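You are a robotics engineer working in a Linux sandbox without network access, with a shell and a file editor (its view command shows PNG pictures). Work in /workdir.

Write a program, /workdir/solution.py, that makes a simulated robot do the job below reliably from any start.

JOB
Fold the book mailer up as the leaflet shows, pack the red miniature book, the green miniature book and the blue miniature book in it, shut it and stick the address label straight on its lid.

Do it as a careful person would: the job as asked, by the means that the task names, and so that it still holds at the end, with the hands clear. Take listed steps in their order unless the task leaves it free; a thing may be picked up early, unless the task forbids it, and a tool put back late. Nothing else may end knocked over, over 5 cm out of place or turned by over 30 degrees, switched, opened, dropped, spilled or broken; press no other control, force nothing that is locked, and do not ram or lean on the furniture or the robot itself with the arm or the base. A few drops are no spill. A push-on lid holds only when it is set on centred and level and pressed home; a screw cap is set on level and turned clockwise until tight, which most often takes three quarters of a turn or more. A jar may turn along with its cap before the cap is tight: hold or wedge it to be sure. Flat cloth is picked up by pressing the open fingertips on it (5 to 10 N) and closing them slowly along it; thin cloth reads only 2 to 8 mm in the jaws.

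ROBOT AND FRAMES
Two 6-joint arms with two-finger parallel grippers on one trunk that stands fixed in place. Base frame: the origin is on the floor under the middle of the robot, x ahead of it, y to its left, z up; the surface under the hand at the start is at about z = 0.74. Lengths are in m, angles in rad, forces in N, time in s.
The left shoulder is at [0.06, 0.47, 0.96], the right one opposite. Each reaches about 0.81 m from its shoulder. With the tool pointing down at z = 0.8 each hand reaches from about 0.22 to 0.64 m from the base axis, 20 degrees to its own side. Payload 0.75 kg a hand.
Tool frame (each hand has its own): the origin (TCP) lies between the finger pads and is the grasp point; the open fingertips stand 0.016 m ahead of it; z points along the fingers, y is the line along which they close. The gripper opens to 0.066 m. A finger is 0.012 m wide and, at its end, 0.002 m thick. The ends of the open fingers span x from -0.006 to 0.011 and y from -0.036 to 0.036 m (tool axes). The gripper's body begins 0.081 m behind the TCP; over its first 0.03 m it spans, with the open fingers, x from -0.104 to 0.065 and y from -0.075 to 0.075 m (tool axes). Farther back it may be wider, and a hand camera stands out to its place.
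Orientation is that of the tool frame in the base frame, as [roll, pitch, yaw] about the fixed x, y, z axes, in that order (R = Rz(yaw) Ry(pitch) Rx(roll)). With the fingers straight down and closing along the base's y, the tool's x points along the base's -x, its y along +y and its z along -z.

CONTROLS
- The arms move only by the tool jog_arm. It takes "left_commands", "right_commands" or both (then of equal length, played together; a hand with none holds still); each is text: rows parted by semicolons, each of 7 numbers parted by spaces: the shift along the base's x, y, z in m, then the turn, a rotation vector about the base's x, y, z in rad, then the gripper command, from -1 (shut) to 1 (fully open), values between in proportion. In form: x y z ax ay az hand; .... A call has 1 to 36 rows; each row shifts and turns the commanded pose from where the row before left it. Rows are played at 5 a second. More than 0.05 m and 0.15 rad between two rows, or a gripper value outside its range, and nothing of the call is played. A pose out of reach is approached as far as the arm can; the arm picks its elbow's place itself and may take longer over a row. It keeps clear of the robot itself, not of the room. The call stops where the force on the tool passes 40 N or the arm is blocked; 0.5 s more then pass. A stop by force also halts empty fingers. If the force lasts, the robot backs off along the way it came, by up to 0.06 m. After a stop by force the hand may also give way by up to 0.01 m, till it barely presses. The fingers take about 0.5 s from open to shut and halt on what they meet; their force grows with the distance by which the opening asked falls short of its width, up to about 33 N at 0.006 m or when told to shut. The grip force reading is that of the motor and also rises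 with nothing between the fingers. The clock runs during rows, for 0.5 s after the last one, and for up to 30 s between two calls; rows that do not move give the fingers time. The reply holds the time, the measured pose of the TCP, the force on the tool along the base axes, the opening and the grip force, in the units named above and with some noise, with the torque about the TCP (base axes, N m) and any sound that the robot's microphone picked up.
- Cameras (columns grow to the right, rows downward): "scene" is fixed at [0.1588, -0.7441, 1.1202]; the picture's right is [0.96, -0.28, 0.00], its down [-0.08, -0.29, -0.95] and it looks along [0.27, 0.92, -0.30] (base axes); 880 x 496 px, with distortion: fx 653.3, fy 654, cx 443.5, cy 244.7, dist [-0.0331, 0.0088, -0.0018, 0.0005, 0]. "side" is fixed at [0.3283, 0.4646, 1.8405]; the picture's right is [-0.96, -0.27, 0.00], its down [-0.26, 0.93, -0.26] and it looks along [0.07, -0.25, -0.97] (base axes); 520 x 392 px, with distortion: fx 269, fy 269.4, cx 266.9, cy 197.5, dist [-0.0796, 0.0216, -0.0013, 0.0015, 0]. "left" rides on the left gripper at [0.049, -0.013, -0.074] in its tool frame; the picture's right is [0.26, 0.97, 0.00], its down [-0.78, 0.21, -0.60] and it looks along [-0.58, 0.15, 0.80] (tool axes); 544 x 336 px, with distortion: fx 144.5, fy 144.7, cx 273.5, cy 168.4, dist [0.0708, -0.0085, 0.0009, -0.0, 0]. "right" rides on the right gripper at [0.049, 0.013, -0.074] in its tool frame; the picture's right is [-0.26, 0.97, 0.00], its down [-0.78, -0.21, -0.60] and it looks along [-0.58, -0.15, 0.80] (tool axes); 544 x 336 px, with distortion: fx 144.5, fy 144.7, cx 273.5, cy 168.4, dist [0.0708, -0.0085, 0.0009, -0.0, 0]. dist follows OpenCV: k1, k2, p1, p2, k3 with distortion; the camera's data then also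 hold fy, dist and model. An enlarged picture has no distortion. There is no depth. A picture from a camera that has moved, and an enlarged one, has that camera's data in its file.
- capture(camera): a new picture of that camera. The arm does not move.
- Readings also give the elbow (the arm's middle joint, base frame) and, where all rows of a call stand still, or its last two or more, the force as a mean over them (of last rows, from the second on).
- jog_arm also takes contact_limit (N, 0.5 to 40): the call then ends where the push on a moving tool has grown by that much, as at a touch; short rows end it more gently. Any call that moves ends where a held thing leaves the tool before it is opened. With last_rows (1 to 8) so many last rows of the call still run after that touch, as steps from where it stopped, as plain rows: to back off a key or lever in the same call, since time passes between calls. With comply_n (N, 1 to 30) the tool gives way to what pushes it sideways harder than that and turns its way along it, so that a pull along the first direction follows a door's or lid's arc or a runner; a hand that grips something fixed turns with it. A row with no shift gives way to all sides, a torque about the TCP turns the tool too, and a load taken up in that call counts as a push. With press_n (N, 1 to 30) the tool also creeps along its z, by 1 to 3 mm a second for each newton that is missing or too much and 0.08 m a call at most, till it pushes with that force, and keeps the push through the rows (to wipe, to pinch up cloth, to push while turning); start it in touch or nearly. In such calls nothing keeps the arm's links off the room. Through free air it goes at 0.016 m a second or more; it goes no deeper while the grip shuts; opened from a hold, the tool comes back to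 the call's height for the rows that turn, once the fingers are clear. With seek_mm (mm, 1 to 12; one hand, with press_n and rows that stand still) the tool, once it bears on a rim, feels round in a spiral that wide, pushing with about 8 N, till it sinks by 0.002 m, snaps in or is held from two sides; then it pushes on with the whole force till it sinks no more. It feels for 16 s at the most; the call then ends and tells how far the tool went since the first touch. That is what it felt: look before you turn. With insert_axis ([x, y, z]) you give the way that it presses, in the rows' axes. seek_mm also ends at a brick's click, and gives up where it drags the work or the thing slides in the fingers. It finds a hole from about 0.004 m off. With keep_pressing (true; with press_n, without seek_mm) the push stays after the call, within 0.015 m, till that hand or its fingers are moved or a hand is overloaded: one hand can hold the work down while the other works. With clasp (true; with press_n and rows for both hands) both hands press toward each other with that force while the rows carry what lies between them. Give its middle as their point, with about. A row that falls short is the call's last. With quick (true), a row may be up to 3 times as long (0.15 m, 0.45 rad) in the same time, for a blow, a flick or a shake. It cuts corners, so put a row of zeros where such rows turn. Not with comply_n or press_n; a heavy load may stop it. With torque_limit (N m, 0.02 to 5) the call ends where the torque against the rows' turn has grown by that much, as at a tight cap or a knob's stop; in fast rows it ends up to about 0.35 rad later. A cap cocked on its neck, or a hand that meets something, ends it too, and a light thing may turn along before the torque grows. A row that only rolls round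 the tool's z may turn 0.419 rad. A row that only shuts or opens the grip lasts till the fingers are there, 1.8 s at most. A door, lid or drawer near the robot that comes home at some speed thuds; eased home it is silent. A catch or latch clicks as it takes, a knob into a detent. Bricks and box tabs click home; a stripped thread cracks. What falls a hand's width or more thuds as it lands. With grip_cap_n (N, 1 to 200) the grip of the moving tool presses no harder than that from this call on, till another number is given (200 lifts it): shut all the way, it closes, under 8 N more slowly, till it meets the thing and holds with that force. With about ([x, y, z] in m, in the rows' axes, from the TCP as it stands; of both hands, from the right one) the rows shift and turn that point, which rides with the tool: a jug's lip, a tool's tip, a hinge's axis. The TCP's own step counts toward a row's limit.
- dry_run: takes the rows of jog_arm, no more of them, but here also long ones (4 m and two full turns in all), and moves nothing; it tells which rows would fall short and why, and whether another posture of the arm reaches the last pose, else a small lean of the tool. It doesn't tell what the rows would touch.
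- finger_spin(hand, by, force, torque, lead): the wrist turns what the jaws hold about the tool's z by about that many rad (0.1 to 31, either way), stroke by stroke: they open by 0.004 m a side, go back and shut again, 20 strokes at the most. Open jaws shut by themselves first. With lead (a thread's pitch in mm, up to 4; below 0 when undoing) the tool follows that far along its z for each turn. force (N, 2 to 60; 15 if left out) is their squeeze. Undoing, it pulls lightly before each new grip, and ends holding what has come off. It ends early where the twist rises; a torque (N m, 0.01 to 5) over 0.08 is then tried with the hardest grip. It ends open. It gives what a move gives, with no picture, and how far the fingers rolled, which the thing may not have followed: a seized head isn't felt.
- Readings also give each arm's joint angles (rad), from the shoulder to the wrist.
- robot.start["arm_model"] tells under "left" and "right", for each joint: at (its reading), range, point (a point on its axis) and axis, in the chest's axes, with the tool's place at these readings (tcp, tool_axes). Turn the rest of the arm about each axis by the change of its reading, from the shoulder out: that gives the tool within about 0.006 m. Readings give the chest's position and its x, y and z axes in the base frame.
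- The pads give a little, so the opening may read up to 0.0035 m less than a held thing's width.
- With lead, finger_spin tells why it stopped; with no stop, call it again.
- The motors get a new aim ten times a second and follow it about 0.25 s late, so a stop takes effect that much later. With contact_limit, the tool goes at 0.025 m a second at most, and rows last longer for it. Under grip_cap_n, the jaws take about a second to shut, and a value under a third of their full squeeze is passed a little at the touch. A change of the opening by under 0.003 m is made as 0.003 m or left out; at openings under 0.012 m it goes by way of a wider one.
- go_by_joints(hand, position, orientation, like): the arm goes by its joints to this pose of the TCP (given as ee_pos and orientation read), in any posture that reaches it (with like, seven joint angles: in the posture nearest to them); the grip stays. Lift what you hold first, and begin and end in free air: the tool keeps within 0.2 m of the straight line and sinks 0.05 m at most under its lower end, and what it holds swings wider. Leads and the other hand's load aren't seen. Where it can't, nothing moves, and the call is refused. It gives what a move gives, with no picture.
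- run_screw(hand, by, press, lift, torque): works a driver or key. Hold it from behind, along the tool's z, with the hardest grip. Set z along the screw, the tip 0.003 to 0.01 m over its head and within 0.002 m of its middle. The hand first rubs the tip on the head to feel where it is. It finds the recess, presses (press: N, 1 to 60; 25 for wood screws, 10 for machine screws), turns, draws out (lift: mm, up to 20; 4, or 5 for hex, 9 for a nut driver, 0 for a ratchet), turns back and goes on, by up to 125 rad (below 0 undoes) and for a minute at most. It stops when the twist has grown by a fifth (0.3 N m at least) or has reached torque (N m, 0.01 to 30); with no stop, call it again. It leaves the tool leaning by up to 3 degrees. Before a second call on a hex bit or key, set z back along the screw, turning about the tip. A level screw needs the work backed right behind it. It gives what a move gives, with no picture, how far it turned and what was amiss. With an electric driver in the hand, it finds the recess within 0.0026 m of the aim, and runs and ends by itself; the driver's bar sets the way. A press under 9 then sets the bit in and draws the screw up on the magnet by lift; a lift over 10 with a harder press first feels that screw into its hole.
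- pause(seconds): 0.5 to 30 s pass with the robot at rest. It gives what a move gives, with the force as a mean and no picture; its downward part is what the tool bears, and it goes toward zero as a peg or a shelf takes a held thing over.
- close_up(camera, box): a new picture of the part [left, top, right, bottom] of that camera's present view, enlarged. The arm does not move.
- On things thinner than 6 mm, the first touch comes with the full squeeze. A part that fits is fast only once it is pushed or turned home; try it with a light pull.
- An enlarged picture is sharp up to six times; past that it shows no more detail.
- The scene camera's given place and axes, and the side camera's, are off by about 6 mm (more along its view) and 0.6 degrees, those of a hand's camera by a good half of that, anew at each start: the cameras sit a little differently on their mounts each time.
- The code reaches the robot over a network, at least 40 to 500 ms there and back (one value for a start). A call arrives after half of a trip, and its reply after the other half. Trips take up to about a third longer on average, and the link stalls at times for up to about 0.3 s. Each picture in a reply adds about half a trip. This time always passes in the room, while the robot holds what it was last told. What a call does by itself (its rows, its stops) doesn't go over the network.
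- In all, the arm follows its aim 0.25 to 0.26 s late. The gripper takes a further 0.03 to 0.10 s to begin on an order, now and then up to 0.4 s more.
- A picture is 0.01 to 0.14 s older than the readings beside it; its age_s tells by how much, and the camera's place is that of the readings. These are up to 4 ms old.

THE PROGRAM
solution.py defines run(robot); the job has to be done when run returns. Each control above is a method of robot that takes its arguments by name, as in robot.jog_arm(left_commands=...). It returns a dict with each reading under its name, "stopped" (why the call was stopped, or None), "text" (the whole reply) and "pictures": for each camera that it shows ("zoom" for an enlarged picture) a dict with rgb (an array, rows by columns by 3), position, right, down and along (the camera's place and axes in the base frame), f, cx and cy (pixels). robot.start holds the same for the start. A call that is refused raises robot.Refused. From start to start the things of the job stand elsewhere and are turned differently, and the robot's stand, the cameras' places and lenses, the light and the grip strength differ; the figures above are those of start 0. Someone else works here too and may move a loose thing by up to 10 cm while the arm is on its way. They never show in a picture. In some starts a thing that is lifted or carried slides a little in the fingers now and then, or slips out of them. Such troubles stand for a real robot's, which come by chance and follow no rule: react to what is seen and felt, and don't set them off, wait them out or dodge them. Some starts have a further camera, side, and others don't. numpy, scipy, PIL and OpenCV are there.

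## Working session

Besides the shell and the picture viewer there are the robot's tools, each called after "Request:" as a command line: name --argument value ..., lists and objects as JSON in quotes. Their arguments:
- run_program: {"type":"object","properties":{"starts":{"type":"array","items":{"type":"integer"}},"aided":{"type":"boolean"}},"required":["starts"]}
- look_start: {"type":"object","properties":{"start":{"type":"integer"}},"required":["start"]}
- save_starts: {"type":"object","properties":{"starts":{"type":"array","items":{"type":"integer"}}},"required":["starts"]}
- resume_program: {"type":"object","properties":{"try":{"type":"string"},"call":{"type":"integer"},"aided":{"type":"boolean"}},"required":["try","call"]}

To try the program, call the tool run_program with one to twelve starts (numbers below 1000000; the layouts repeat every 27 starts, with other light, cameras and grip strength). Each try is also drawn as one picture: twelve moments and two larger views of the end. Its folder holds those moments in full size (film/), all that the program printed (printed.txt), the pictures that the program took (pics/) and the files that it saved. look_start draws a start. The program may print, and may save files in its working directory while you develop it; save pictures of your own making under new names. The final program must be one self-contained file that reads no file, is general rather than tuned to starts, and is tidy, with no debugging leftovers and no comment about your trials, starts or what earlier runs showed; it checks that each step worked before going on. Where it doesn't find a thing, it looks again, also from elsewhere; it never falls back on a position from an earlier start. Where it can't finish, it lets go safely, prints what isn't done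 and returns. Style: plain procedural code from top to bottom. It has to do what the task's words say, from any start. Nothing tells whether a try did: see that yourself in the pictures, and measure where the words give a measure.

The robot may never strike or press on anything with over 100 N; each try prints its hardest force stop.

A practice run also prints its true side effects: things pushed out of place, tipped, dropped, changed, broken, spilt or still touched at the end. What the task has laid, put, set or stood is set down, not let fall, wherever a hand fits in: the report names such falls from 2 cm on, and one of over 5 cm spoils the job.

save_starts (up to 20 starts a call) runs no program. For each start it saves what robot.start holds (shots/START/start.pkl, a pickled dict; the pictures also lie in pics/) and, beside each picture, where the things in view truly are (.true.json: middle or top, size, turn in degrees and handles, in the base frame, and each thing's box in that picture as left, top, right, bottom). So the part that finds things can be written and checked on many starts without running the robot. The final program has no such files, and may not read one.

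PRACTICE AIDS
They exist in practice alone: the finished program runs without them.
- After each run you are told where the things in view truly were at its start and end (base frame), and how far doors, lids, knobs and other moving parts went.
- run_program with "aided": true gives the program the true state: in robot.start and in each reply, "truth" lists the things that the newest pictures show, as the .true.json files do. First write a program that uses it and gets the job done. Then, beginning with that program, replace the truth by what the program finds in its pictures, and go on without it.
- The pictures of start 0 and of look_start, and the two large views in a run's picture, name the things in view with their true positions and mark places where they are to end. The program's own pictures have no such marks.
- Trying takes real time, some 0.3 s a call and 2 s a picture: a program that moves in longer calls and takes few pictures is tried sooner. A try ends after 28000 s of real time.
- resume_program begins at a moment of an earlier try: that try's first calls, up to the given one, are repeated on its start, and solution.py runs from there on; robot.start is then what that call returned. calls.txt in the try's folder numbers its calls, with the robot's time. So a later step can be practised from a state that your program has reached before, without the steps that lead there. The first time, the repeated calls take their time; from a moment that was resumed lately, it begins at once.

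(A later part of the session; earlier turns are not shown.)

```bash
cd /workdir && cat dev/n_label.py dev/y_run.py dev/z_dev.py exp/full.py build.py
```

```text
# ---------------------------------------------------------------- the label

LABEL_VIEWS = [(0.32, -0.30, 5), (0.26, -0.24, 0), (0.38, -0.38, 10), (0.42, -0.22, 15)]
LABEL_CORNER = np.array([21.0, -35.5])
LABEL_AT = np.array([8.0, 0.0])
LABEL_DROOP = 3.3
LID_TOP = TABLE + 65 * MM


def see_label(pic, middle, reach):
    """Look for the label on its feeder and note where they are; False if it is not seen."""
    place = find_rectangle([pic], 'white', LABEL, level(TABLE + FEEDER_HEIGHT), middle, reach)
    if place is not None:
        body = place + np.r_[about_z(place[2])[:2, 1] * 43 * MM, 0]
        S['things'].update(label=dict(place=place, size=np.r_[LABEL * MM, FEEDER_HEIGHT]),
                           feeder=dict(place=body, size=np.array([0.12, 0.118, FEEDER_HEIGHT])))
    return place is not None


def find_label():
    for x, y, lean in LABEL_VIEWS:
        go({'right': (np.array([x, y, 1.0]), pointing(0, lean), OPEN)})
        if see_label(look('right'), (0.36, -0.33), 0.2):
            return
    raise Trouble('the label was not found')


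def label_grip(place):
    """The fingertips' place on the label's free corner, the tool's axes, and its heading relative to the label."""
    corner = np.r_[place[:2], TABLE + FEEDER_HEIGHT] + about_z(place[2]) @ np.r_[LABEL_CORNER, 0] * MM
    ways = [(abs(heading - 176) + abs(pitch - 12), heading, pitch) for heading in range(151, 192, 5) for pitch in range(6, 37, 3)]
    for _, heading, pitch in sorted(ways):
        R = pointing(np.degrees(place[2]) + heading, 90 - pitch, 90)
        if all(comfortable('right', corner - R @ TIP + shift, R) for shift in (0 * UP, -45 * MM * R[:, 2], 60 * MM * UP)):
            return corner, R, heading
    raise Trouble('the label is out of reach')


def take_label():
    """Peel the label off its feeder by the free corner; returns the tool's heading relative to it."""
    def at(back=0, up=0, gap=24):
        return corner - back * MM * R[:, 2] + up * MM * UP - R @ TIP, R, gap * MM, FREE

    if 'label' not in S['things']:
        find_label()
    place = S['things']['label']['place']
    go({'right': (np.r_[place[:2] - [0.02, 0], TABLE + 0.16], pointing(0, 0), OPEN)})
    if not see_label(look('right'), place[:2], 0.13):
        find_label()
    corner, R, heading = label_grip(S['things']['label']['place'])
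    print('   label grip', heading, R[2, 2].round(2))  # DEV
    go({'right': at(45)}, True)
    move('right', at(), speed=0.04)
    settle(['right'])
    S['held']['right'] = at(gap=0)
    move('right', at(gap=8), *[at(gap=0)] * 3, at(0, 30, 0), speed=0.03)
    move('right', at(0, 60, 0), speed=0.08)
    del S['things']['label']
    return heading


def with_label(grip, height, gap=0, out=0):
    """The pose that holds the label over its place, or so far aside; the grip is a heading and a point on the label."""
    axes = pointing(grip[0], 76, 90)
    return pose('right', (*LABEL_AT + grip[1] + (out - 3, 1), height), axes, gap, lower_finger(axes))


def on_label(u, v, height, force=0):
    return pose('left', (-u, v, height), pointing(150, 28, 60), push=(0, 0, -force))


def dab(u, v, height, gap, force=0):
    return pose('left', (-u, v, height), pointing(90, 14, 180), gap, push=(0, 0, -force))


def label_stances(hand):
    return [(hand, with_label((176, LABEL_CORNER), *x)) for x in [(125,), (84,), (84, 12, 45)]] + [('left', target) for target in (
        on_label(-40, 30, 120), on_label(3, 32, 65), dab(10, 35, 90, 40), dab(10, -33, 64, 40), dab(-10, 0, 150, 66))]


def label_over_lid(surface):
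    """Look down for the label on a surface over the lid: its u and v in mm and its turn in degrees, or None."""
    yaws = S['box'][2] + np.radians(np.arange(-40, 41, 4))
    place = find_rectangle([look('left')], 'white', LABEL, surface, S['box'][:2], 0.05, yaws)
    print('   label seen', None if place is None else np.r_[across_mailer(place), np.degrees(place[2] - S['box'][2])])  # DEV
    snap('left')  # DEV
    return None if place is None else (across_mailer(place), np.degrees(place[2] - S['box'][2]))


def true_grip(grip):
    """Look how the label really sits in the fingers; returns that grip."""
    p, R = true_pose('right', S['q']['right'])
    corner, ahead = p + R @ TIP, unit(R[:, 2] * [1, 1, 0])
    tilt = turn(cross(ahead, R[:, 2]))

    def hanging(xy):
        along = (xy - corner[:2]) @ box_frame()[1][:2, 1]
        return corner + np.concatenate([xy - corner[:2], -LABEL_DROOP * along[..., None] ** 2], -1) @ tilt.T

    seen = label_over_lid(hanging)
    if seen is None:
        raise Trouble('the label is not in the hand')
    middle, skew = seen
    return grip[0] - skew, (across_mailer(corner) - middle) @ about_z(np.radians(skew))[:2, :2]


def lay_label():
    """Lay the label on the lid, and hold its far end down while the fingers let go of it."""
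    grip = take_label(), LABEL_CORNER
    S['load']['right'] = np.array([[-40, 0, 35, 45]]) * MM
    go({'right': with_label(grip, 125)})
    S['load']['right'] = NO_LOAD
    go({'left': dab(-10, 0, 160, 66)})
    confirm()
    move('right', with_label(grip, 105))
    settle(['right'])
    grip = true_grip(grip)
    print('   label held', grip)  # DEV
    go({'left': on_label(-40, 30, 120)})
    move('right', with_label(grip, 105))
    settle(['right'])
    move('right', with_label(grip, 84), speed=0.02)
    move('left', on_label(3, 32, 80), on_label(3, 32, 66), speed=0.05)
    del S['held']['right']
    press('left', on_label(3, 32, 65, 8), speed=0.05)
    move('right', *[with_label(grip, 84, 12)] * 3, with_label(grip, 84, 12, 40), speed=0.02)
    unload('left', rise=40)


def label_on_lid():
    park('right')
    go({'left': dab(10, 0, 135, 66)})
    locate(untouched=True)
    return label_over_lid(level(LID_TOP))


def stick_label():
    """Lay the label on the lid, unless it lies there already, and press it on all over."""
    bring(label_stances, ['right'])
    if 'label' in S['things'] or not label_on_lid():
        park('left')
        lay_label()
    seen = label_on_lid()
    if seen is None:
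        raise Trouble('the label is not on the lid')
    middle, skew = seen
    spots = [middle + about_z(np.radians(skew))[:2, 1] * v for v in np.linspace(35, -33, 6)]
    for gap in (38, 0):
        move('left', dab(*spots[0], 85, gap), speed=0.1)
        press('left', *[dab(*spot, height, gap, force) for spot in spots
                        for height, force in [(72, 0), (64, 0), (64, 10), (64, 10), (64, 0), (72, 0)]], speed=0.06)
        unload('left')
    seen = label_on_lid()
    if seen is None:
        raise Trouble('the label has not stayed on the lid')
    if abs(seen[1]) > 6:
        print('the label is stuck on %.0f degrees askew' % abs(seen[1]))
    S['labelled'] = True
    park(*HANDS)
    locate('lid')


# ---------------------------------------------------------------- the job

TRIES = 4


def next_step():
    """What is to be done next, by how the mailer was last seen: a name, a function and its arguments."""
    if not any(fold(hand + part) > 25 for hand in HANDS for part in (' back ear', ' front ear', ' outer')):
        if fold('back') < 22:
            return 'raise the back wall', raise_back
        if fold('front') < 60:
            return 'raise the front wall', raise_front
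        if fold('back') < 58:
            return 'crease the back wall', crease_back
    for hand in HANDS:
        if wall_closed(hand):
            continue
        if fold(hand + ' outer') > 40 or fold(hand + ' inner') > 35:
            return 'roll the %s wall in' % hand, roll_flap, hand
        if -6 < fold(hand + ' wing') < 30:
            return 'bend the %s wing back' % hand, bend_wing, hand
        for wall in ('back', 'front'):
            if fold('%s %s ear' % (hand, wall)) < 78:
                return 'fold the %s %s ear in' % (hand, wall), fold_ear, hand, wall
        return 'raise the %s wall' % hand, raise_flap, hand
    for colour in COLOURS:
        if colour not in S['packed']:
            return 'pack the %s book' % colour, pack_book, colour
    if 20 <= fold('lid') < 68:
        return 'open the half-shut lid again', reopen_lid
    if fold('lid') < 20:
        for hand in HANDS:
            if fold(hand + ' wing') < 80:
                return 'fold the %s wing in' % hand, fold_wing, hand
        return 'shut the lid', close_lid
    if fold('lid') < (84 if S['pressed']['lid'] < 2 else 79):
        return 'press the lid home', press_home
    if not S['labelled']:
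        return 'stick the label on', stick_label
    return None


def put_back(hand):
    """Set what a hand carries down where it was taken from."""
    if hand in S['held']:
        p, R, gap, _ = S['held'].pop(hand)
        P, Q = aimed(hand)[:2]
        move(hand, (np.r_[P[:2], max(P[2], TABLE + 0.11)], Q, gap, FREE), speed=0.06)
        go({hand: (p + 45 * MM * UP, R)})
        press(hand, (p, R, gap, FREE))


def back_off(hand):
    """From wherever a hand is: set its load down, open it a little if it pinches, draw it back, and wait beside the mailer."""
    pinching = jaws(hand) > 1.2 and S['grip'][hand] < (jaws(hand) + 2) * MM or hand in S['held']
    gap = min(jaws(hand) + 22, OPEN / MM) if pinching else S['grip'][hand] / MM
    for action in (lambda: put_back(hand), lambda: let_go(hand, gap, 0), lambda: limit_grip(hand, FULL_GRIP), lambda: withdraw(hand, 60),
                   lambda: S['load'].update({hand: NO_LOAD}), lambda: S['pinch'].pop(hand, None), lambda: park(hand)):
        try:
            action()
        except (Trouble, S['robot'].Refused) as trouble:
            print('the %s hand, backing off: %s' % (hand, trouble))


def stand_back():
    """Take both hands off the work, the one that holds it down last."""
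    for hand in sorted(HANDS, key=lambda hand: (hand in S['pinch'], np.linalg.norm(S['push'][hand]))):
        if np.linalg.norm(parked(hand)[0] - aimed(hand)[0]) > 25 * MM:
            back_off(hand)


def look_afresh():
    """Find the mailer's place and every crease that may have changed, from higher up and with all cameras if need be."""
    sides = [hand + part for hand in HANDS if not wall_closed(hand) for part in (' outer', ' back ear', ' front ear')]
    loose = ['base'] + ['back', 'front'] * (len(sides) == 6) + (sides or ['lid', 'tuck', 'left wing', 'right wing'])
    for height in (230, 200):
        try:
            return locate(*loose)
        except Trouble:
            go({hand: pose(hand, (230, -20, height), pointing(180, 15), 66) for hand in HANDS})
            S['box'], S['folds'] = search_mailer(views_of(S['lens']), S['box'], S['folds'], loose)[:2]
    return locate(*loose)


def start_job(robot):
    start_arms(robot)
    start_cameras(robot.start)
    S.update(things={}, folds={}, swept=set(), packed={}, pressed=dict(left=0, right=0, lid=0), labelled=False)
    survey()
    set_gauge()  # DEV
    S['nearest'] = S['box'][0] - 0.05
    find_label()
    find_books(COLOURS)
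    note_board()


def work():
    """Do step after step, each a few times if need be, till the job is done."""
    tries = {}
    while next_step():
        name, step, *arguments = next_step()
        tries[name] = tries.get(name, 0) + 1
        if tries[name] > TRIES:
            raise Trouble('could not ' + name)
        announce(name, tries[name])  # DEV
        try:
            step(*arguments)
        except (Trouble, S['robot'].Refused) as trouble:
            print('trying to %s: %s' % (name, trouble))
            stand_back()
            look_afresh()

import pickle, base64, time, zlib
np.set_printoptions(precision=1, suppress=True, linewidth=200)
NCALL = [0]; MOCK = False; CHEAT = True; STOP = None; LOG = []; CLICKS = []
_print = print
def print(*a, **k):
    if MOCK: return _print(*a, **k)
    with open('out.txt', 'a') as f: _print(*a, file=f, **k)
TRACE = []
_play = play
def play(tracks, **options):
    import traceback
    why = _play(tracks, **options)
    f = [x for x in traceback.extract_stack() if 'solution' in x.filename and x.name not in ('go', 'move', 'press', 'settle', 'follow', 'play', '<lambda>', 'unload', 'let_go', 'withdraw', 'limit_grip')][-1]
    if why: print('   STOP', NCALL[0], '%s:%d' % (f.name, f.lineno), why[:32], {h: len(r) for h, r in tracks.items()}, *[(h[0], tip(h).round().astype(int).tolist(), S['reply'][h + '_wrist_force'], np.degrees(S['q'][h]).round().astype(int).tolist()) for h in HANDS if h + ' hand' in why])
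    if TRACE:
        S['truth'] = []; n = NCALL[0]
        for c in TRACE: look(c) if c in S['lens'] else seek(c)
        box, folds = true_state(); o, B = box_frame(); d = B.T @ (box_frame(box)[0] - o) * 1000
        print('  %d %s:%d' % (n, f.name, f.lineno), 'box %.0f,%.0f,%.0f' % (d[0], d[1], np.degrees(box[2] - S['box'][2])), short({k: v for k, v in folds.items() if not ONLY or k in ONLY or k.split()[0] in ONLY and 'wing' not in k}),
              *['| %s %s g%.1f F%s' % (h[0], tip(h).round().astype(int).tolist(), jaws(h), (own_side(h)[1].T @ S['reply'][h + '_wrist_force']).round().astype(int).tolist()) for h in tracks])
    return why
ONLY = []
class Counted:
    def __init__(self, robot): self.r = robot; self.start = robot.start; self.Refused = robot.Refused
    def __getattr__(self, name):
        f = getattr(self.r, name)
        def call(**kw):
            NCALL[0] += 1
            out = f(**kw)
            if out.get('truth') is not None and name in ('capture', 'close_up'): S['truth'] = S.get('truth', []) + out['truth']
            t = [l[:120] for l in out['text'].split('\n') if l and not re.match(r'(clock|left_|right_|chest|stops so far|stopped|\w+ joints allow)', l)]
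            if t and name not in ('capture', 'close_up'): print('   TEXT', NCALL[0], t)
            return out
        return call
def slim(S): return {k: ({n: {a: (b if a != 'rgb' else np.broadcast_to(np.uint8(0), b.shape).shape) for a, b in l.items() if a not in ('card', 'redness', 'light')} for n, l in v.items()} if k == 'lens' else v)
                     for k, v in S.items() if k not in ('robot', 'sights', 'reply', 'truth')}
def unslim():
    for l in S['lens'].values(): l['rgb'] = np.zeros(l['rgb'], 'u1')
def checkpoint(name):
    d = slim(S); d['ncall'] = NCALL[0]
    pickle.dump(d, open('ck_%s.pkl' % name, 'wb'))
def begin(robot):
    robot = Counted(robot)
    if STATE:
        states = [pickle.loads(zlib.decompress(base64.b64decode(x))) for x in STATE]
        def off(d):
            if robot.start.get('pictures'): return min(abs(p['cx'] - l['cx']) + abs(p['f'] - l['f']) for p in robot.start['pictures'].values() for l in d['lens'].values())
            return np.linalg.norm(d['read']['left'][0] - robot.start['left_ee_pos']) + np.linalg.norm(d['read']['right'][0] - robot.start['right_ee_pos'])
        S.update(min(states, key=off) if len(states) > 1 else states[0]); S['robot'] = robot; NCALL[0] = S['ncall']; unslim(); S.setdefault('swept', set(PANELS)); S['pressed'].setdefault('lid', 0)
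        S['reply'] = robot.start
        if 'left_finger_gap' not in robot.start: S['reply'] = {h + '_finger_gap': S['grip'][h] for h in HANDS}; S['reply']['clock'] = 0
    return robot
def announce(name, n):
    print('>> %s%s [%d, %ds]' % (name, '' if n == 1 else ' #%d' % n, NCALL[0], S['reply'].get('clock', 0)), where())
    if not MOCK: checkpoint('%03d' % NCALL[0])
    if STOP and STOP(name, n): raise SystemExit
def where(): return '%d,%d,%d %s' % (*(S['box'] * [1000, 1000, 57.296]).round(), short({k: v for k, v in S['folds'].items() if not (k.split()[0] in HANDS and wall_closed(k.split()[0]) and 'wing' not in k)}))
def short(f): return ' '.join('%s%.0f' % (abbr(k), v) for k, v in sorted(f.items()) if abs(v) > 4)
LOCAL = {'front': (0, -82.9), 'back': (0, 83.1), 'lid': (0, 164.5), 'base': (0, 0), 'tuck': (0, 242)}
for _n, _s in SIDE.items(): LOCAL.update({_n + ' outer': (135 * _s, 0), _n + ' top': (169.8 * _s, 0), _n + ' inner': (203.9 * _s, 0), _n + ' wing': (115.4 * _s, 164.3), _n + ' front ear': (122.5 * _s, -81.6), _n + ' back ear': (122.5 * _s, 81.6)})
def pname(t): return t['name'][12:].replace(' wall top', ' top').replace(' wall', '').replace('lid wing', 'wing').replace(' flap', '') or 'base'
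def mapped(c):
    a, b = S['gauge']; return box_frame(a)[0] + about_z(a[2] - b[2]) @ (np.array(c) - box_frame(b)[0])
def true_state():
    T = list({t['name']: t for t in S.get('truth', []) if t['name'].startswith('book mailer') and 'centre' in t and pname(t) in LOCAL}.values())
    f = dict(S['folds']); f.update({pname(t): t['now'] for t in T if 'now' in t})
    if len(T) < 3: print('   (no truth)'); return S['box'], f
    seen = [pname(t) for t in T]
    free = ['base'] + [k for k in PANELS if k != 'base' and (abs(f.get(k, 0) - 93) < 0.05 or k not in seen and any(PANELS[n]['parent'] == k for n in seen))]
    def res(x):
        F = panel_frames({**f, **dict(zip(free, x[3:]))}); o, B = box_frame(x[:3])
        return np.r_[np.concatenate([o + B @ (F[pname(t)][0] @ np.r_[LOCAL[pname(t)], 0] * MM + F[pname(t)][1]) - mapped(t['centre']) for t in T]), [(a - f.get(k, 0)) * 1e-5 for k, a in zip(free, x[3:])]]
    r = least_squares(res, np.r_[S['box'], [f.get(k, 0) for k in free]]); f.update(zip(free, r.x[3:]))
    if abs(f['base']) < 1: f['base'] = 0
    if np.abs(r.fun).max() > .004: print('   misfit %.0f' % (np.abs(r.fun).max() * 1000))
    return r.x[:3], f
def set_gauge():
    if not aided(): return
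    S['gauge'] = (S['box'], S['box']); S['truth'] = []; look('side' if 'side' in S['lens'] else 'scene'); S['gauge'] = (S['box'].copy(), true_state()[0])
def packed_pic(pic): return {k: (cv2.imencode('.png', v)[1] if k == 'rgb' else v) for k, v in pic.items() if k not in ('card', 'redness', 'light')}
def log(kind, pics, **more):
    import traceback
    with open('log.pkl', 'ab') as f:
        pickle.dump(dict(kind=kind, call=NCALL[0], pics=[packed_pic(p) for p in pics], box=S['box'], folds=dict(S['folds']), load=dict(S['load']), things=dict(S['things']),
                         caller='/'.join(x.name for x in traceback.extract_stack() if x.name not in ('log', 'report', 'locate', 'run', 'work', '<module>', 'snap') and 'solution' in x.filename),
                         others=[t for t in S.get('truth', []) if 'mailer' not in t['name']], **more), f)
def snap(*cams):
    if MOCK: return
    S['truth'] = []; pics = [look(c) for c in cams]; log('snap', pics)
    for t in {t['name']: t for t in S['truth'] if t['name'] == 'address label' and aided()}.values():
        o, B = own_side('right'); print('    label', B.T @ (mapped(t['centre']) - o) * 1000, round(t['yaw'] - np.degrees(S['gauge'][1][2] - S['gauge'][0][2] + S['box'][2]), 1), t['tilt'])
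_look = look; _locate = locate; _find_rectangle = find_rectangle
def locate(*loose, **more):
    if MOCK: return 0
    S['truth'] = []
    return _locate(*loose, **more)
def find_rectangle(pics, colour, size, z, middle, reach, *yaws):
    place = _find_rectangle(pics, colour, size, z, middle, reach, *yaws)
    if np.max(reach) > 0.03: log('find', pics, colour=colour, z=z(np.array(middle, float))[2], middle=middle, reach=reach, result=place)
    return place
def seen_names(): return {pname(t) for t in S.get('truth', []) if t['name'].startswith('book mailer') and 'centre' in t}
def seek(name):
    o, B = box_frame(); R, t = panel_frames(S['folds'])[name]; x = o + B @ (R @ np.r_[LOCAL[name], 0] * MM + t)
    for cam in ['side', name.split()[0] if name.split()[0] in HANDS else 'scene']:
        if name not in seen_names(): look(cam, x + 0.02 * np.r_[np.eye(3), -np.eye(3)])
def aided(): return bool(S['robot'].start.get('truth')) or bool(S.get('truth'))
def report(views, loose, fit):
    import traceback
    caller = '/'.join(x.name for x in traceback.extract_stack() if x.name not in ('report', 'locate', 'run', 'work', '<module>') and 'solution' in x.filename).replace('/confirm', '/c')
    moved = np.r_[about_z(S['box'][2])[:2, :2].T @ (fit[0] - S['box'])[:2] * 1000, np.degrees(fit[0][2] - S['box'][2])]
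    text = '    ~ %d %s m%s n%d s%.2f %s' % (NCALL[0], caller[-24:], moved.round().astype(int).tolist(), fit[2], fit[3], ' '.join('%s%.0f' % (abbr(k), fit[1][k]) for l in loose for k in (riders(l) if 'outer' in l else [l])))
    true = None
    if aided():
        if len(seen_names()) < 6: look('side' if 'side' in S['lens'] else 'scene')
        keep = S['folds']; S['folds'] = fit[1]; true = true_state(); S['folds'] = keep
        e = np.r_[about_z(true[0][2])[:2, :2].T @ (fit[0] - true[0])[:2] * 1000, np.degrees(fit[0][2] - true[0][2])]
        text += ' | e%s %s' % (e.round().astype(int).tolist(), ' '.join('%s=%.0f(%+.0f)' % (abbr(k), true[1][k], v - true[1][k]) for k, v in fit[1].items() if (k in seen_names() or k == 'base') and abs(v - true[1][k]) > (14 if k.split()[0] in HANDS and wall_closed(k.split()[0]) and 'wing' not in k else 6)))
    print(text.replace(', ', ','))
    log('locate', [v['pic'] for v in views], loose=loose, true=true, seen=seen_names(), fit=fit, pinch=dict(S['pinch']))
def abbr(k): return 'tilt' if k == 'base' else ''.join(w[0] for w in k.split()).upper()
def true_books():
    if MOCK or not aided(): return ''
    T = {tuple(np.round(t['centre'], 2)): t for t in S['truth'] if t['name'] == 'miniature book'}.values(); box = true_state()[0]; o, B = box_frame(box)
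    return [[*((mapped(t['centre']) - o) @ B * 1000).round().astype(int).tolist(), round((t['yaw'] - np.degrees(S['gauge'][1][2] - S['gauge'][0][2] + box[2]) + 90) % 180 - 90)] for t in T if np.linalg.norm(mapped(t['centre']) - o) < .12]
def run(robot):
    robot = begin(robot)
    try:
        if not STATE:
            start_job(robot)
        work()
        print('DONE', where()); _print('DONE')
    except (Trouble, robot.Refused) as trouble:
        print('not done:', trouble, where()); _print('not done:', trouble)
        stand_back()
    except SystemExit: pass
    print('cpu %.0f' % time.process_time())
import sys,glob,base64,zlib,re,pickle
# build.py exp.py [checkpoint.pkl ...]
parts=[open(f).read() for f in sorted(glob.glob('dev/[a-y]_*.py'))]
st=[]
for f in sys.argv[2:]:
    st.append(base64.b64encode(zlib.compress(open(f,'rb').read())).decode()); print(f,'resume call',pickle.load(open(f,'rb'))['ncall'])
src=''.join(parts)+open('dev/z_dev.py').read()+'\nSTATE=%r\n'%st+open(sys.argv[1]).read()
compile(src,'solution.py','exec'); open('solution.py','w').write(src)
```

```bash
cd /workdir && cat dev/e_cam.py dev/f_cal.py
```

```text
# ---------------------------------------------------------------- cameras

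CARD_WARMER = 0.11


def pixels(pic, c):
    """Pixels of points given in the camera's axes."""
    x = c[..., :2] / np.maximum(c[..., 2:], 1e-3)
    if 'dist' in pic:
        k1, k2, p1, p2, _ = pic['dist']
        a, b = x[..., 0], x[..., 1]
        r2 = np.minimum(a * a + b * b, 5)
        k = 1 + k1 * r2 + k2 * r2 * r2
        x = np.stack([a * k + 2 * p1 * a * b + p2 * (r2 + 2 * a * a), b * k + p1 * (r2 + 2 * b * b) + 2 * p2 * a * b], -1)
    return x * [pic['f'], pic.get('fy', pic['f'])] + [pic['cx'], pic['cy']]


def rays(pic, xy):
    """Directions, in the camera's axes, of the rays through pixels."""
    lens = np.array([[pic['f'], 0, pic['cx']], [0, pic.get('fy', pic['f']), pic['cy']], [0, 0, 1]])
    x = cv2.undistortPoints(xy.reshape(-1, 1, 2).astype('f8'), lens, np.array(pic.get('dist', [0] * 5), float))[:, 0]
    return unit(np.c_[x, np.ones(len(x))])


def given_pose(pic):
    U, _, V = np.linalg.svd(np.array([pic['right'], pic['down'], pic['along']]).T)
    return np.array(pic['position'], float), U @ V


def camera_pose(pic, cal=None):
    """Where the camera truly was, by the calibration."""
    name = pic['camera']
    cal = S['cal'][name] if cal is None else cal
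    if name not in HANDS:
        p, R = given_pose(pic)
        return p + cal[:3], turn(cal[3:]) @ R
    p, R = true_pose(name, pic['q'][name], cal)
    offset, axes = S['mount'][name]
    return p + R @ (offset + cal[12:15]), R @ turn(cal[15:18]) @ axes


def sample(image, xy, outside=0.0):
    return map_coordinates(image, [xy[..., 1], xy[..., 0]], order=1, mode='constant', cval=outside)


def sample_at(pic, image, points, outside=0.0):
    """The image's values where the points appear in it."""
    p, R = camera_pose(pic)
    c = (points - p) @ R
    return np.where(c[..., 2] > 0.35 * np.linalg.norm(c, axis=-1), sample(image, pixels(pic, c), outside), outside)


def colours(pic, blur=0.7):
    """Brightness, and how much redder and how much less blue than the bare table each pixel is."""
    red, green, blue = cv2.split(cv2.GaussianBlur(pic['rgb'].astype('f4'), (0, 0), blur))
    warm, yellow = S['tint'].get(pic['camera'], (0, 0))
    return np.maximum(red, np.maximum(green, blue)), (red - green) / (red + green + 10) - warm, (green - blue) / (green + blue + 10) - yellow


def card_or_table(pic):
    """For each pixel: 1 for card, -1 for the table, 0 where it is too dark or too colourful to tell."""
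    bright, warm, yellow = colours(pic, 1.0)
    sure = np.clip((bright - 30) / 25, 0, 1) * np.clip((0.22 - yellow) / 0.05, 0, 1) * np.clip((0.2 - np.abs(warm - 0.05)) / 0.04, 0, 1)
    return np.clip((warm - CARD_WARMER / 2) / 0.03, -1, 1) * sure


def arm_depth(pic):
    """For each pixel, the distance to the arms, where they are in view."""
    height, width = pic['rgb'].shape[:2]
    grid = np.stack(np.meshgrid(np.arange(1.5, width, 4), np.arange(1.5, height, 4)), -1)
    p, R = camera_pose(pic)
    middles, radii = [], []
    for hand in HANDS:
        count = 2 * len(FINGER_BALLS) if hand == pic['camera'] else None
        for column, values in zip((middles, radii), balls(hand, pic['q'][hand], pic['gap'][hand])):
            column.extend(values[:count])
    c, radii = (np.array(middles) - p) @ R, np.array(radii) * 1.1
    along = rays(pic, grid) @ c.T
    depth = np.where(((c * c).sum(1) - along ** 2 < radii ** 2) & (along > 0), along, 9).min(1).reshape(grid.shape[:2])
    return cv2.resize(cv2.erode(depth.astype('f4'), np.ones((3, 3))), (width, height), interpolation=cv2.INTER_NEAREST)


def note_arms(pic, name):
    """Note in a picture which camera took it and how the arms stood."""
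    pic.update(camera=name, q=dict(S['q']), gap={hand: S['reply'][hand + '_finger_gap'] for hand in HANDS})
    if name in HANDS:
        p, R = given_pose(pic)
        offset, axes = S['mount'][name]
        q = solve(name, p - R @ axes.T @ offset, R @ axes.T, S['q'][name])
        pic['q'][name] = S['q'][name] if q is None else q
    return pic


def start_cameras(start):
    """Note how the cameras are mounted, and the colour that the table has in each."""
    S.update(mount={}, tint={}, lens={})
    table = np.stack(np.meshgrid(np.arange(0.3, 0.62, 0.005), np.arange(-0.45, 0.62, 0.005), TABLE), -1)
    for name, pic in start['pictures'].items():
        if name in HANDS:
            p, R = given_pose(pic)
            P, Q = S['read'][name]
            S['mount'][name] = (Q.T @ (p - P), Q.T @ R)
        else:
            S['cal'][name] = np.zeros(6)
        S['lens'][name] = dict(note_arms(pic, name))
        bright, warm, yellow = [sample_at(pic, image, table) for image in colours(pic, 1.5)]
        lit = bright > 50
        greener = lit & (warm <= np.percentile(warm[lit], 60))
        S['tint'][name] = np.array([np.median(warm[greener]), np.median(yellow[greener])], 'f4')


def look(name, points=None):
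    """A new picture; enlarged round the points where they take up little of the camera's view."""
    if points is not None:
        lens = dict(S['lens'][name], q=S['q'])
        p, R = camera_pose(lens)
        xy = pixels(lens, (points - p) @ R)
        size = np.array(lens['rgb'].shape[1::-1])
        low, high = np.clip(xy.min(0), 0, size), np.clip(xy.max(0), 0, size)
        half = max(((high - low) / size).max(), 0.25) * size / 2
        if half[0] < 0.33 * size[0]:
            middle = np.clip((low + high) / 2, half, size - half)
            box = [int(x) for x in (*(middle - half), *(middle + half))]
            return note_arms(S['robot'].close_up(camera=name, box=box)['pictures']['zoom'], name)
    return note_arms(S['robot'].capture(camera=name)['pictures'][name], name)


def level(z):
    """A level surface: the function that gives its points for their x and y."""
    return lambda xy: np.concatenate([xy, np.full_like(xy[..., :1], z)], -1)


def find_shape(views, outlines, surface, low, high, cell, yaws):
    """Where between two corners outlines on a surface best match views (picture, likeness): place and score."""
    radius = int(max(np.linalg.norm(outline, axis=1).max() for outline in outlines) / cell) + 6
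    x, y = np.meshgrid(*[np.arange(a - radius * cell, b + (radius + 1) * cell, cell) for a, b in zip(low, high)])
    total = sum(sample_at(pic, likeness, surface(np.dstack([x, y]))) for pic, likeness in views).astype('f4')
    best = (-np.inf, None)
    for yaw in yaws:
        shape = np.zeros((2 * radius + 1,) * 2, 'u1')
        for outline in outlines:
            corners = outline @ about_z(yaw)[:2, :2].T / cell + radius
            cv2.fillPoly(shape, [np.round(corners * 16).astype('i4')], 1, shift=4)
        template = (2.0 * shape - cv2.dilate(shape, np.ones((11, 11)))) / shape.sum()
        _, score, _, at = cv2.minMaxLoc(cv2.matchTemplate(total, template.astype('f4'), cv2.TM_CCORR))
        if score > best[0]:
            best = (score, np.array([x[0, at[0] + radius], y[at[1] + radius, 0], yaw]))
    return best[1], best[0]


def edge_profile(image, x, across, span):
    """The image's values along lines across an edge, in half-pixel steps."""
    steps = np.arange(-span, span + 0.1, 0.5)
    return sample(image, x[:, None] + steps[:, None] * across[:, None], np.nan)


def strongest(strength, span):
    """For each line of edge strengths: where the peak lies, in pixels from the middle, and its height."""
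    rows, i = np.arange(len(strength)), strength[:, 1:-1].argmax(1) + 1
    a, b, c = strength[rows, i - 1], strength[rows, i], strength[rows, i + 1]
    return (i + np.clip(0.5 * (a - c) / (a - 2 * b + c - 1e-6), -1, 1)) / 2 - span, b


def outline_drop(pic, x, across, span):
    """How sharply card gives way to table along lines across an edge."""
    redness = edge_profile(pic['redness'], x, across, span + 0.5)
    card = edge_profile(pic['card'], x, across, span + 3)
    return np.nan_to_num((redness[:, :-2] - redness[:, 2:]) * (card[:, :-12] > 0.2) * (card[:, 12:] < -0.2))


def mark_card(pic):
    red, green, blue = cv2.split(cv2.GaussianBlur(pic['rgb'].astype('f4'), (0, 0), 0.7))
    pic.update(card=card_or_table(pic), redness=red - 0.4 * (green + blue), light=np.log(red + green + blue + 40))


# ---------------------------------------------------------------- calibrating on the flat blank

ARM_SPREAD = np.r_[np.radians([0.6, 0.5, 0.6, 2.5, 2.0, 2.0]), [4 * MM] * 3, np.radians([0.25, 0.25, 0.4]),
                   [4 * MM] * 3, np.radians([0.3] * 3)]
FIXED_SPREAD = np.r_[[8 * MM] * 3, np.radians([0.6] * 3)]


def guess_blank(pics):
    """Place and turn of the flat blank, by matching its silhouette on the table."""
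    views = [(pic, card_or_table(pic)) for pic in pics]
    outlines = [panel['outline'] for panel in PANELS.values()]
    return find_shape(views, outlines, level(TABLE + 2 * HALF), (0.15, -0.25), (0.55, 0.35), 5 * MM, np.radians(np.arange(-180, 180, 3)))[0]


def sight_blank(pic, reach):
    """The camera's pose over the flat blank from its outline, searched for so many degrees round."""
    o, B = box_frame()
    p, R = camera_pose(pic)
    p, R = B.T @ (p - o), B.T @ R
    points, normals = EDGE[EDGE_BEYOND < 0] + HALF * UP, EDGE_OUT[EDGE_BEYOND < 0]
    mark_card(pic)
    pairs = np.stack([points - 8 * MM * normals, points + 8 * MM * normals])[:, ::2] - p
    grid = np.radians(np.arange(-reach, reach + 0.1, 1.5))
    swings = Rotation.from_rotvec(np.stack(np.meshgrid(grid, grid, grid), -1).reshape(-1, 3)).as_matrix()
    c = pairs[:, None] @ (swings @ R)
    values = sample(cv2.GaussianBlur(pic['card'], (0, 0), pic['f'] / 100), pixels(pic, c)) * (c[..., 2] > 0.02)
    R = swings[(values[0] - values[1]).sum(1).argmax()] @ R
    moved = np.zeros(6)
    prior = np.diag([1 / 0.01 ** 2] * 3 + [1 / 0.03 ** 2] * 3)
    for span in (12, 10, 8, 7, 5, 4, 3, 3):
        c = (points - p) @ R
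        x = pixels(pic, c)
        across = unit(pixels(pic, c + cross(normals, UP) @ R * MM) - x + 1e-9)[:, ::-1] * [-1, 1]
        across *= np.sign(((pixels(pic, c + normals @ R * MM) - x) * across).sum(1))[:, None]
        miss, drop = strongest(outline_drop(pic, x, across, span), span)
        good = (drop > 3) & (c[:, 2] > 0.02) & (c[:, 2] > 0.4 * np.linalg.norm(c, axis=1))
        J = np.stack([((pixels(pic, (points - p - e[:3]) @ (turn(e[3:]) @ R)) - x) * across).sum(1) / 1e-5
                      for e in np.eye(6) * 1e-5], 1)
        step = np.zeros(6)
        for scale in (1, 0.7, 0.5, 0.35, 0.25, 0.2, 0.2):
            w = good / (1 + ((miss - J @ step) / (span * scale)) ** 2) ** 2
            step = np.linalg.solve((J.T * w) @ J + prior * span / 3, (J.T * w) @ miss - prior @ moved * span / 3)
        moved += step
        p, R = p + step[:3], turn(step[3:]) @ R
    return dict(pic=pic, p=p, R=R, info=(J.T * w) @ J, used=int((w > 0.3).sum()))


def calibrate(sights):
    """Adjust the arms', the cameras' and the blank's places to all sights; returns each sight's misfit."""
    names = list(S['cal'])
    spread = np.concatenate([ARM_SPREAD if n in HANDS else FIXED_SPREAD for n in names])
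    cuts = np.cumsum([len(S['cal'][n]) for n in names])[:-1]
    floor = np.diag([0.4 * MM] * 3 + [np.radians(0.08)] * 3) ** 2
    weights = [np.linalg.cholesky(np.linalg.inv(np.linalg.inv(s['info'] + np.eye(6)) + floor)).T for s in sights]

    def misfits(x):
        cal = dict(zip(names, np.split(x[3:] * spread, cuts)))
        o, B = box_frame(x[:3] * 0.01)
        out = []
        for sight, weight in zip(sights, weights):
            p, R = camera_pose(sight['pic'], cal[sight['pic']['camera']])
            out.append(weight @ np.r_[sight['p'] - B.T @ (p - o), turn_of(sight['R'] @ R.T @ B)])
        return np.array(out)

    def residuals(x):
        m = misfits(x)
        size = np.linalg.norm(m, axis=1, keepdims=True) + 1e-9
        return np.r_[(m * np.sqrt(np.log1p((size / 5) ** 2)) * 5 / size).ravel(), x[3:]]

    x = np.r_[S['box'] / 0.01, np.concatenate([S['cal'][n] for n in names]) / spread]
    x = least_squares(lambda x: np.r_[misfits(x).ravel(), x[3:]], x, method='lm', xtol=1e-4, max_nfev=400).x
    if np.linalg.norm(misfits(x), axis=1).max() > 5:
        x = least_squares(residuals, x, method='lm', xtol=1e-4, max_nfev=1500).x
    S['box'] = x[:3] * 0.01
    S['cal'].update(zip(names, np.split(x[3:] * spread, cuts)))
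    return np.linalg.norm(misfits(x), axis=1)


def learn_tint(pic):
    """Set the camera's colour cast by the blank's own colour."""
    o, B = box_frame()
    bright, warm, _ = [sample_at(pic, image, card_points({}) @ B.T + o) for image in colours(pic)]
    S['tint'][pic['camera']] += np.array([np.median(warm[bright > 60]) - CARD_WARMER, 0])


def survey_pose(hand, x, y, z, azimuth, lean, roll):
    """A tool pose over the blank, given for the right hand and mirrored for the left."""
    s = SIDE[hand]
    return np.array([x, y * s + np.clip(S['box'][1], -0.04, 0.04), z]), pointing(azimuth * s, lean, roll * s), OPEN


def survey():
    """Find the flat blank and calibrate the arms and cameras on it; begin again if it is moved meanwhile."""
    pics = list(S['robot'].start['pictures'].values())
    for _ in range(4):
        S['box'] = guess_blank(pics)
        for hand in HANDS:
            jump(hand, posture(hand, *survey_pose(hand, 0.33, -0.22, 0.96, 40, 5, 0)[:2]))
        pics = [look(name) for name in S['lens']]
        S['box'] = guess_blank(pics)
        sights = [sight_blank(pic, 7.5) for pic in pics]
        calibrate(sights)
        for view in [(0.30, -0.15, 0.88, 90, 30, 0), (0.42, -0.16, 0.86, 120, 25, 60), (0.44, -0.14, 0.88, 80, 5, -70),
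                     (0.33, -0.12, 0.87, 0, 25, -50), (0.30, -0.16, 0.85, 50, 0, 10)]:
            go({hand: survey_pose(hand, *view) for hand in HANDS})
            pics = [look(hand) for hand in HANDS]
            sights += [sight_blank(pic, 3) for pic in pics]
            misfit = calibrate(sights)
        S['sights'] = sights  # DEV
        print([s['used'] for s in sights], misfit.round(1))  # DEV
        if sum(s['used'] < 40 or m > 4 for s, m in zip(sights, misfit) if s['pic']['camera'] in HANDS) < 2:
            for pic in pics:
                learn_tint(pic)
            return
        S['cal'] = {name: 0 * cal for name, cal in S['cal'].items()}
    raise Trouble('the flat mailer was not found')
```

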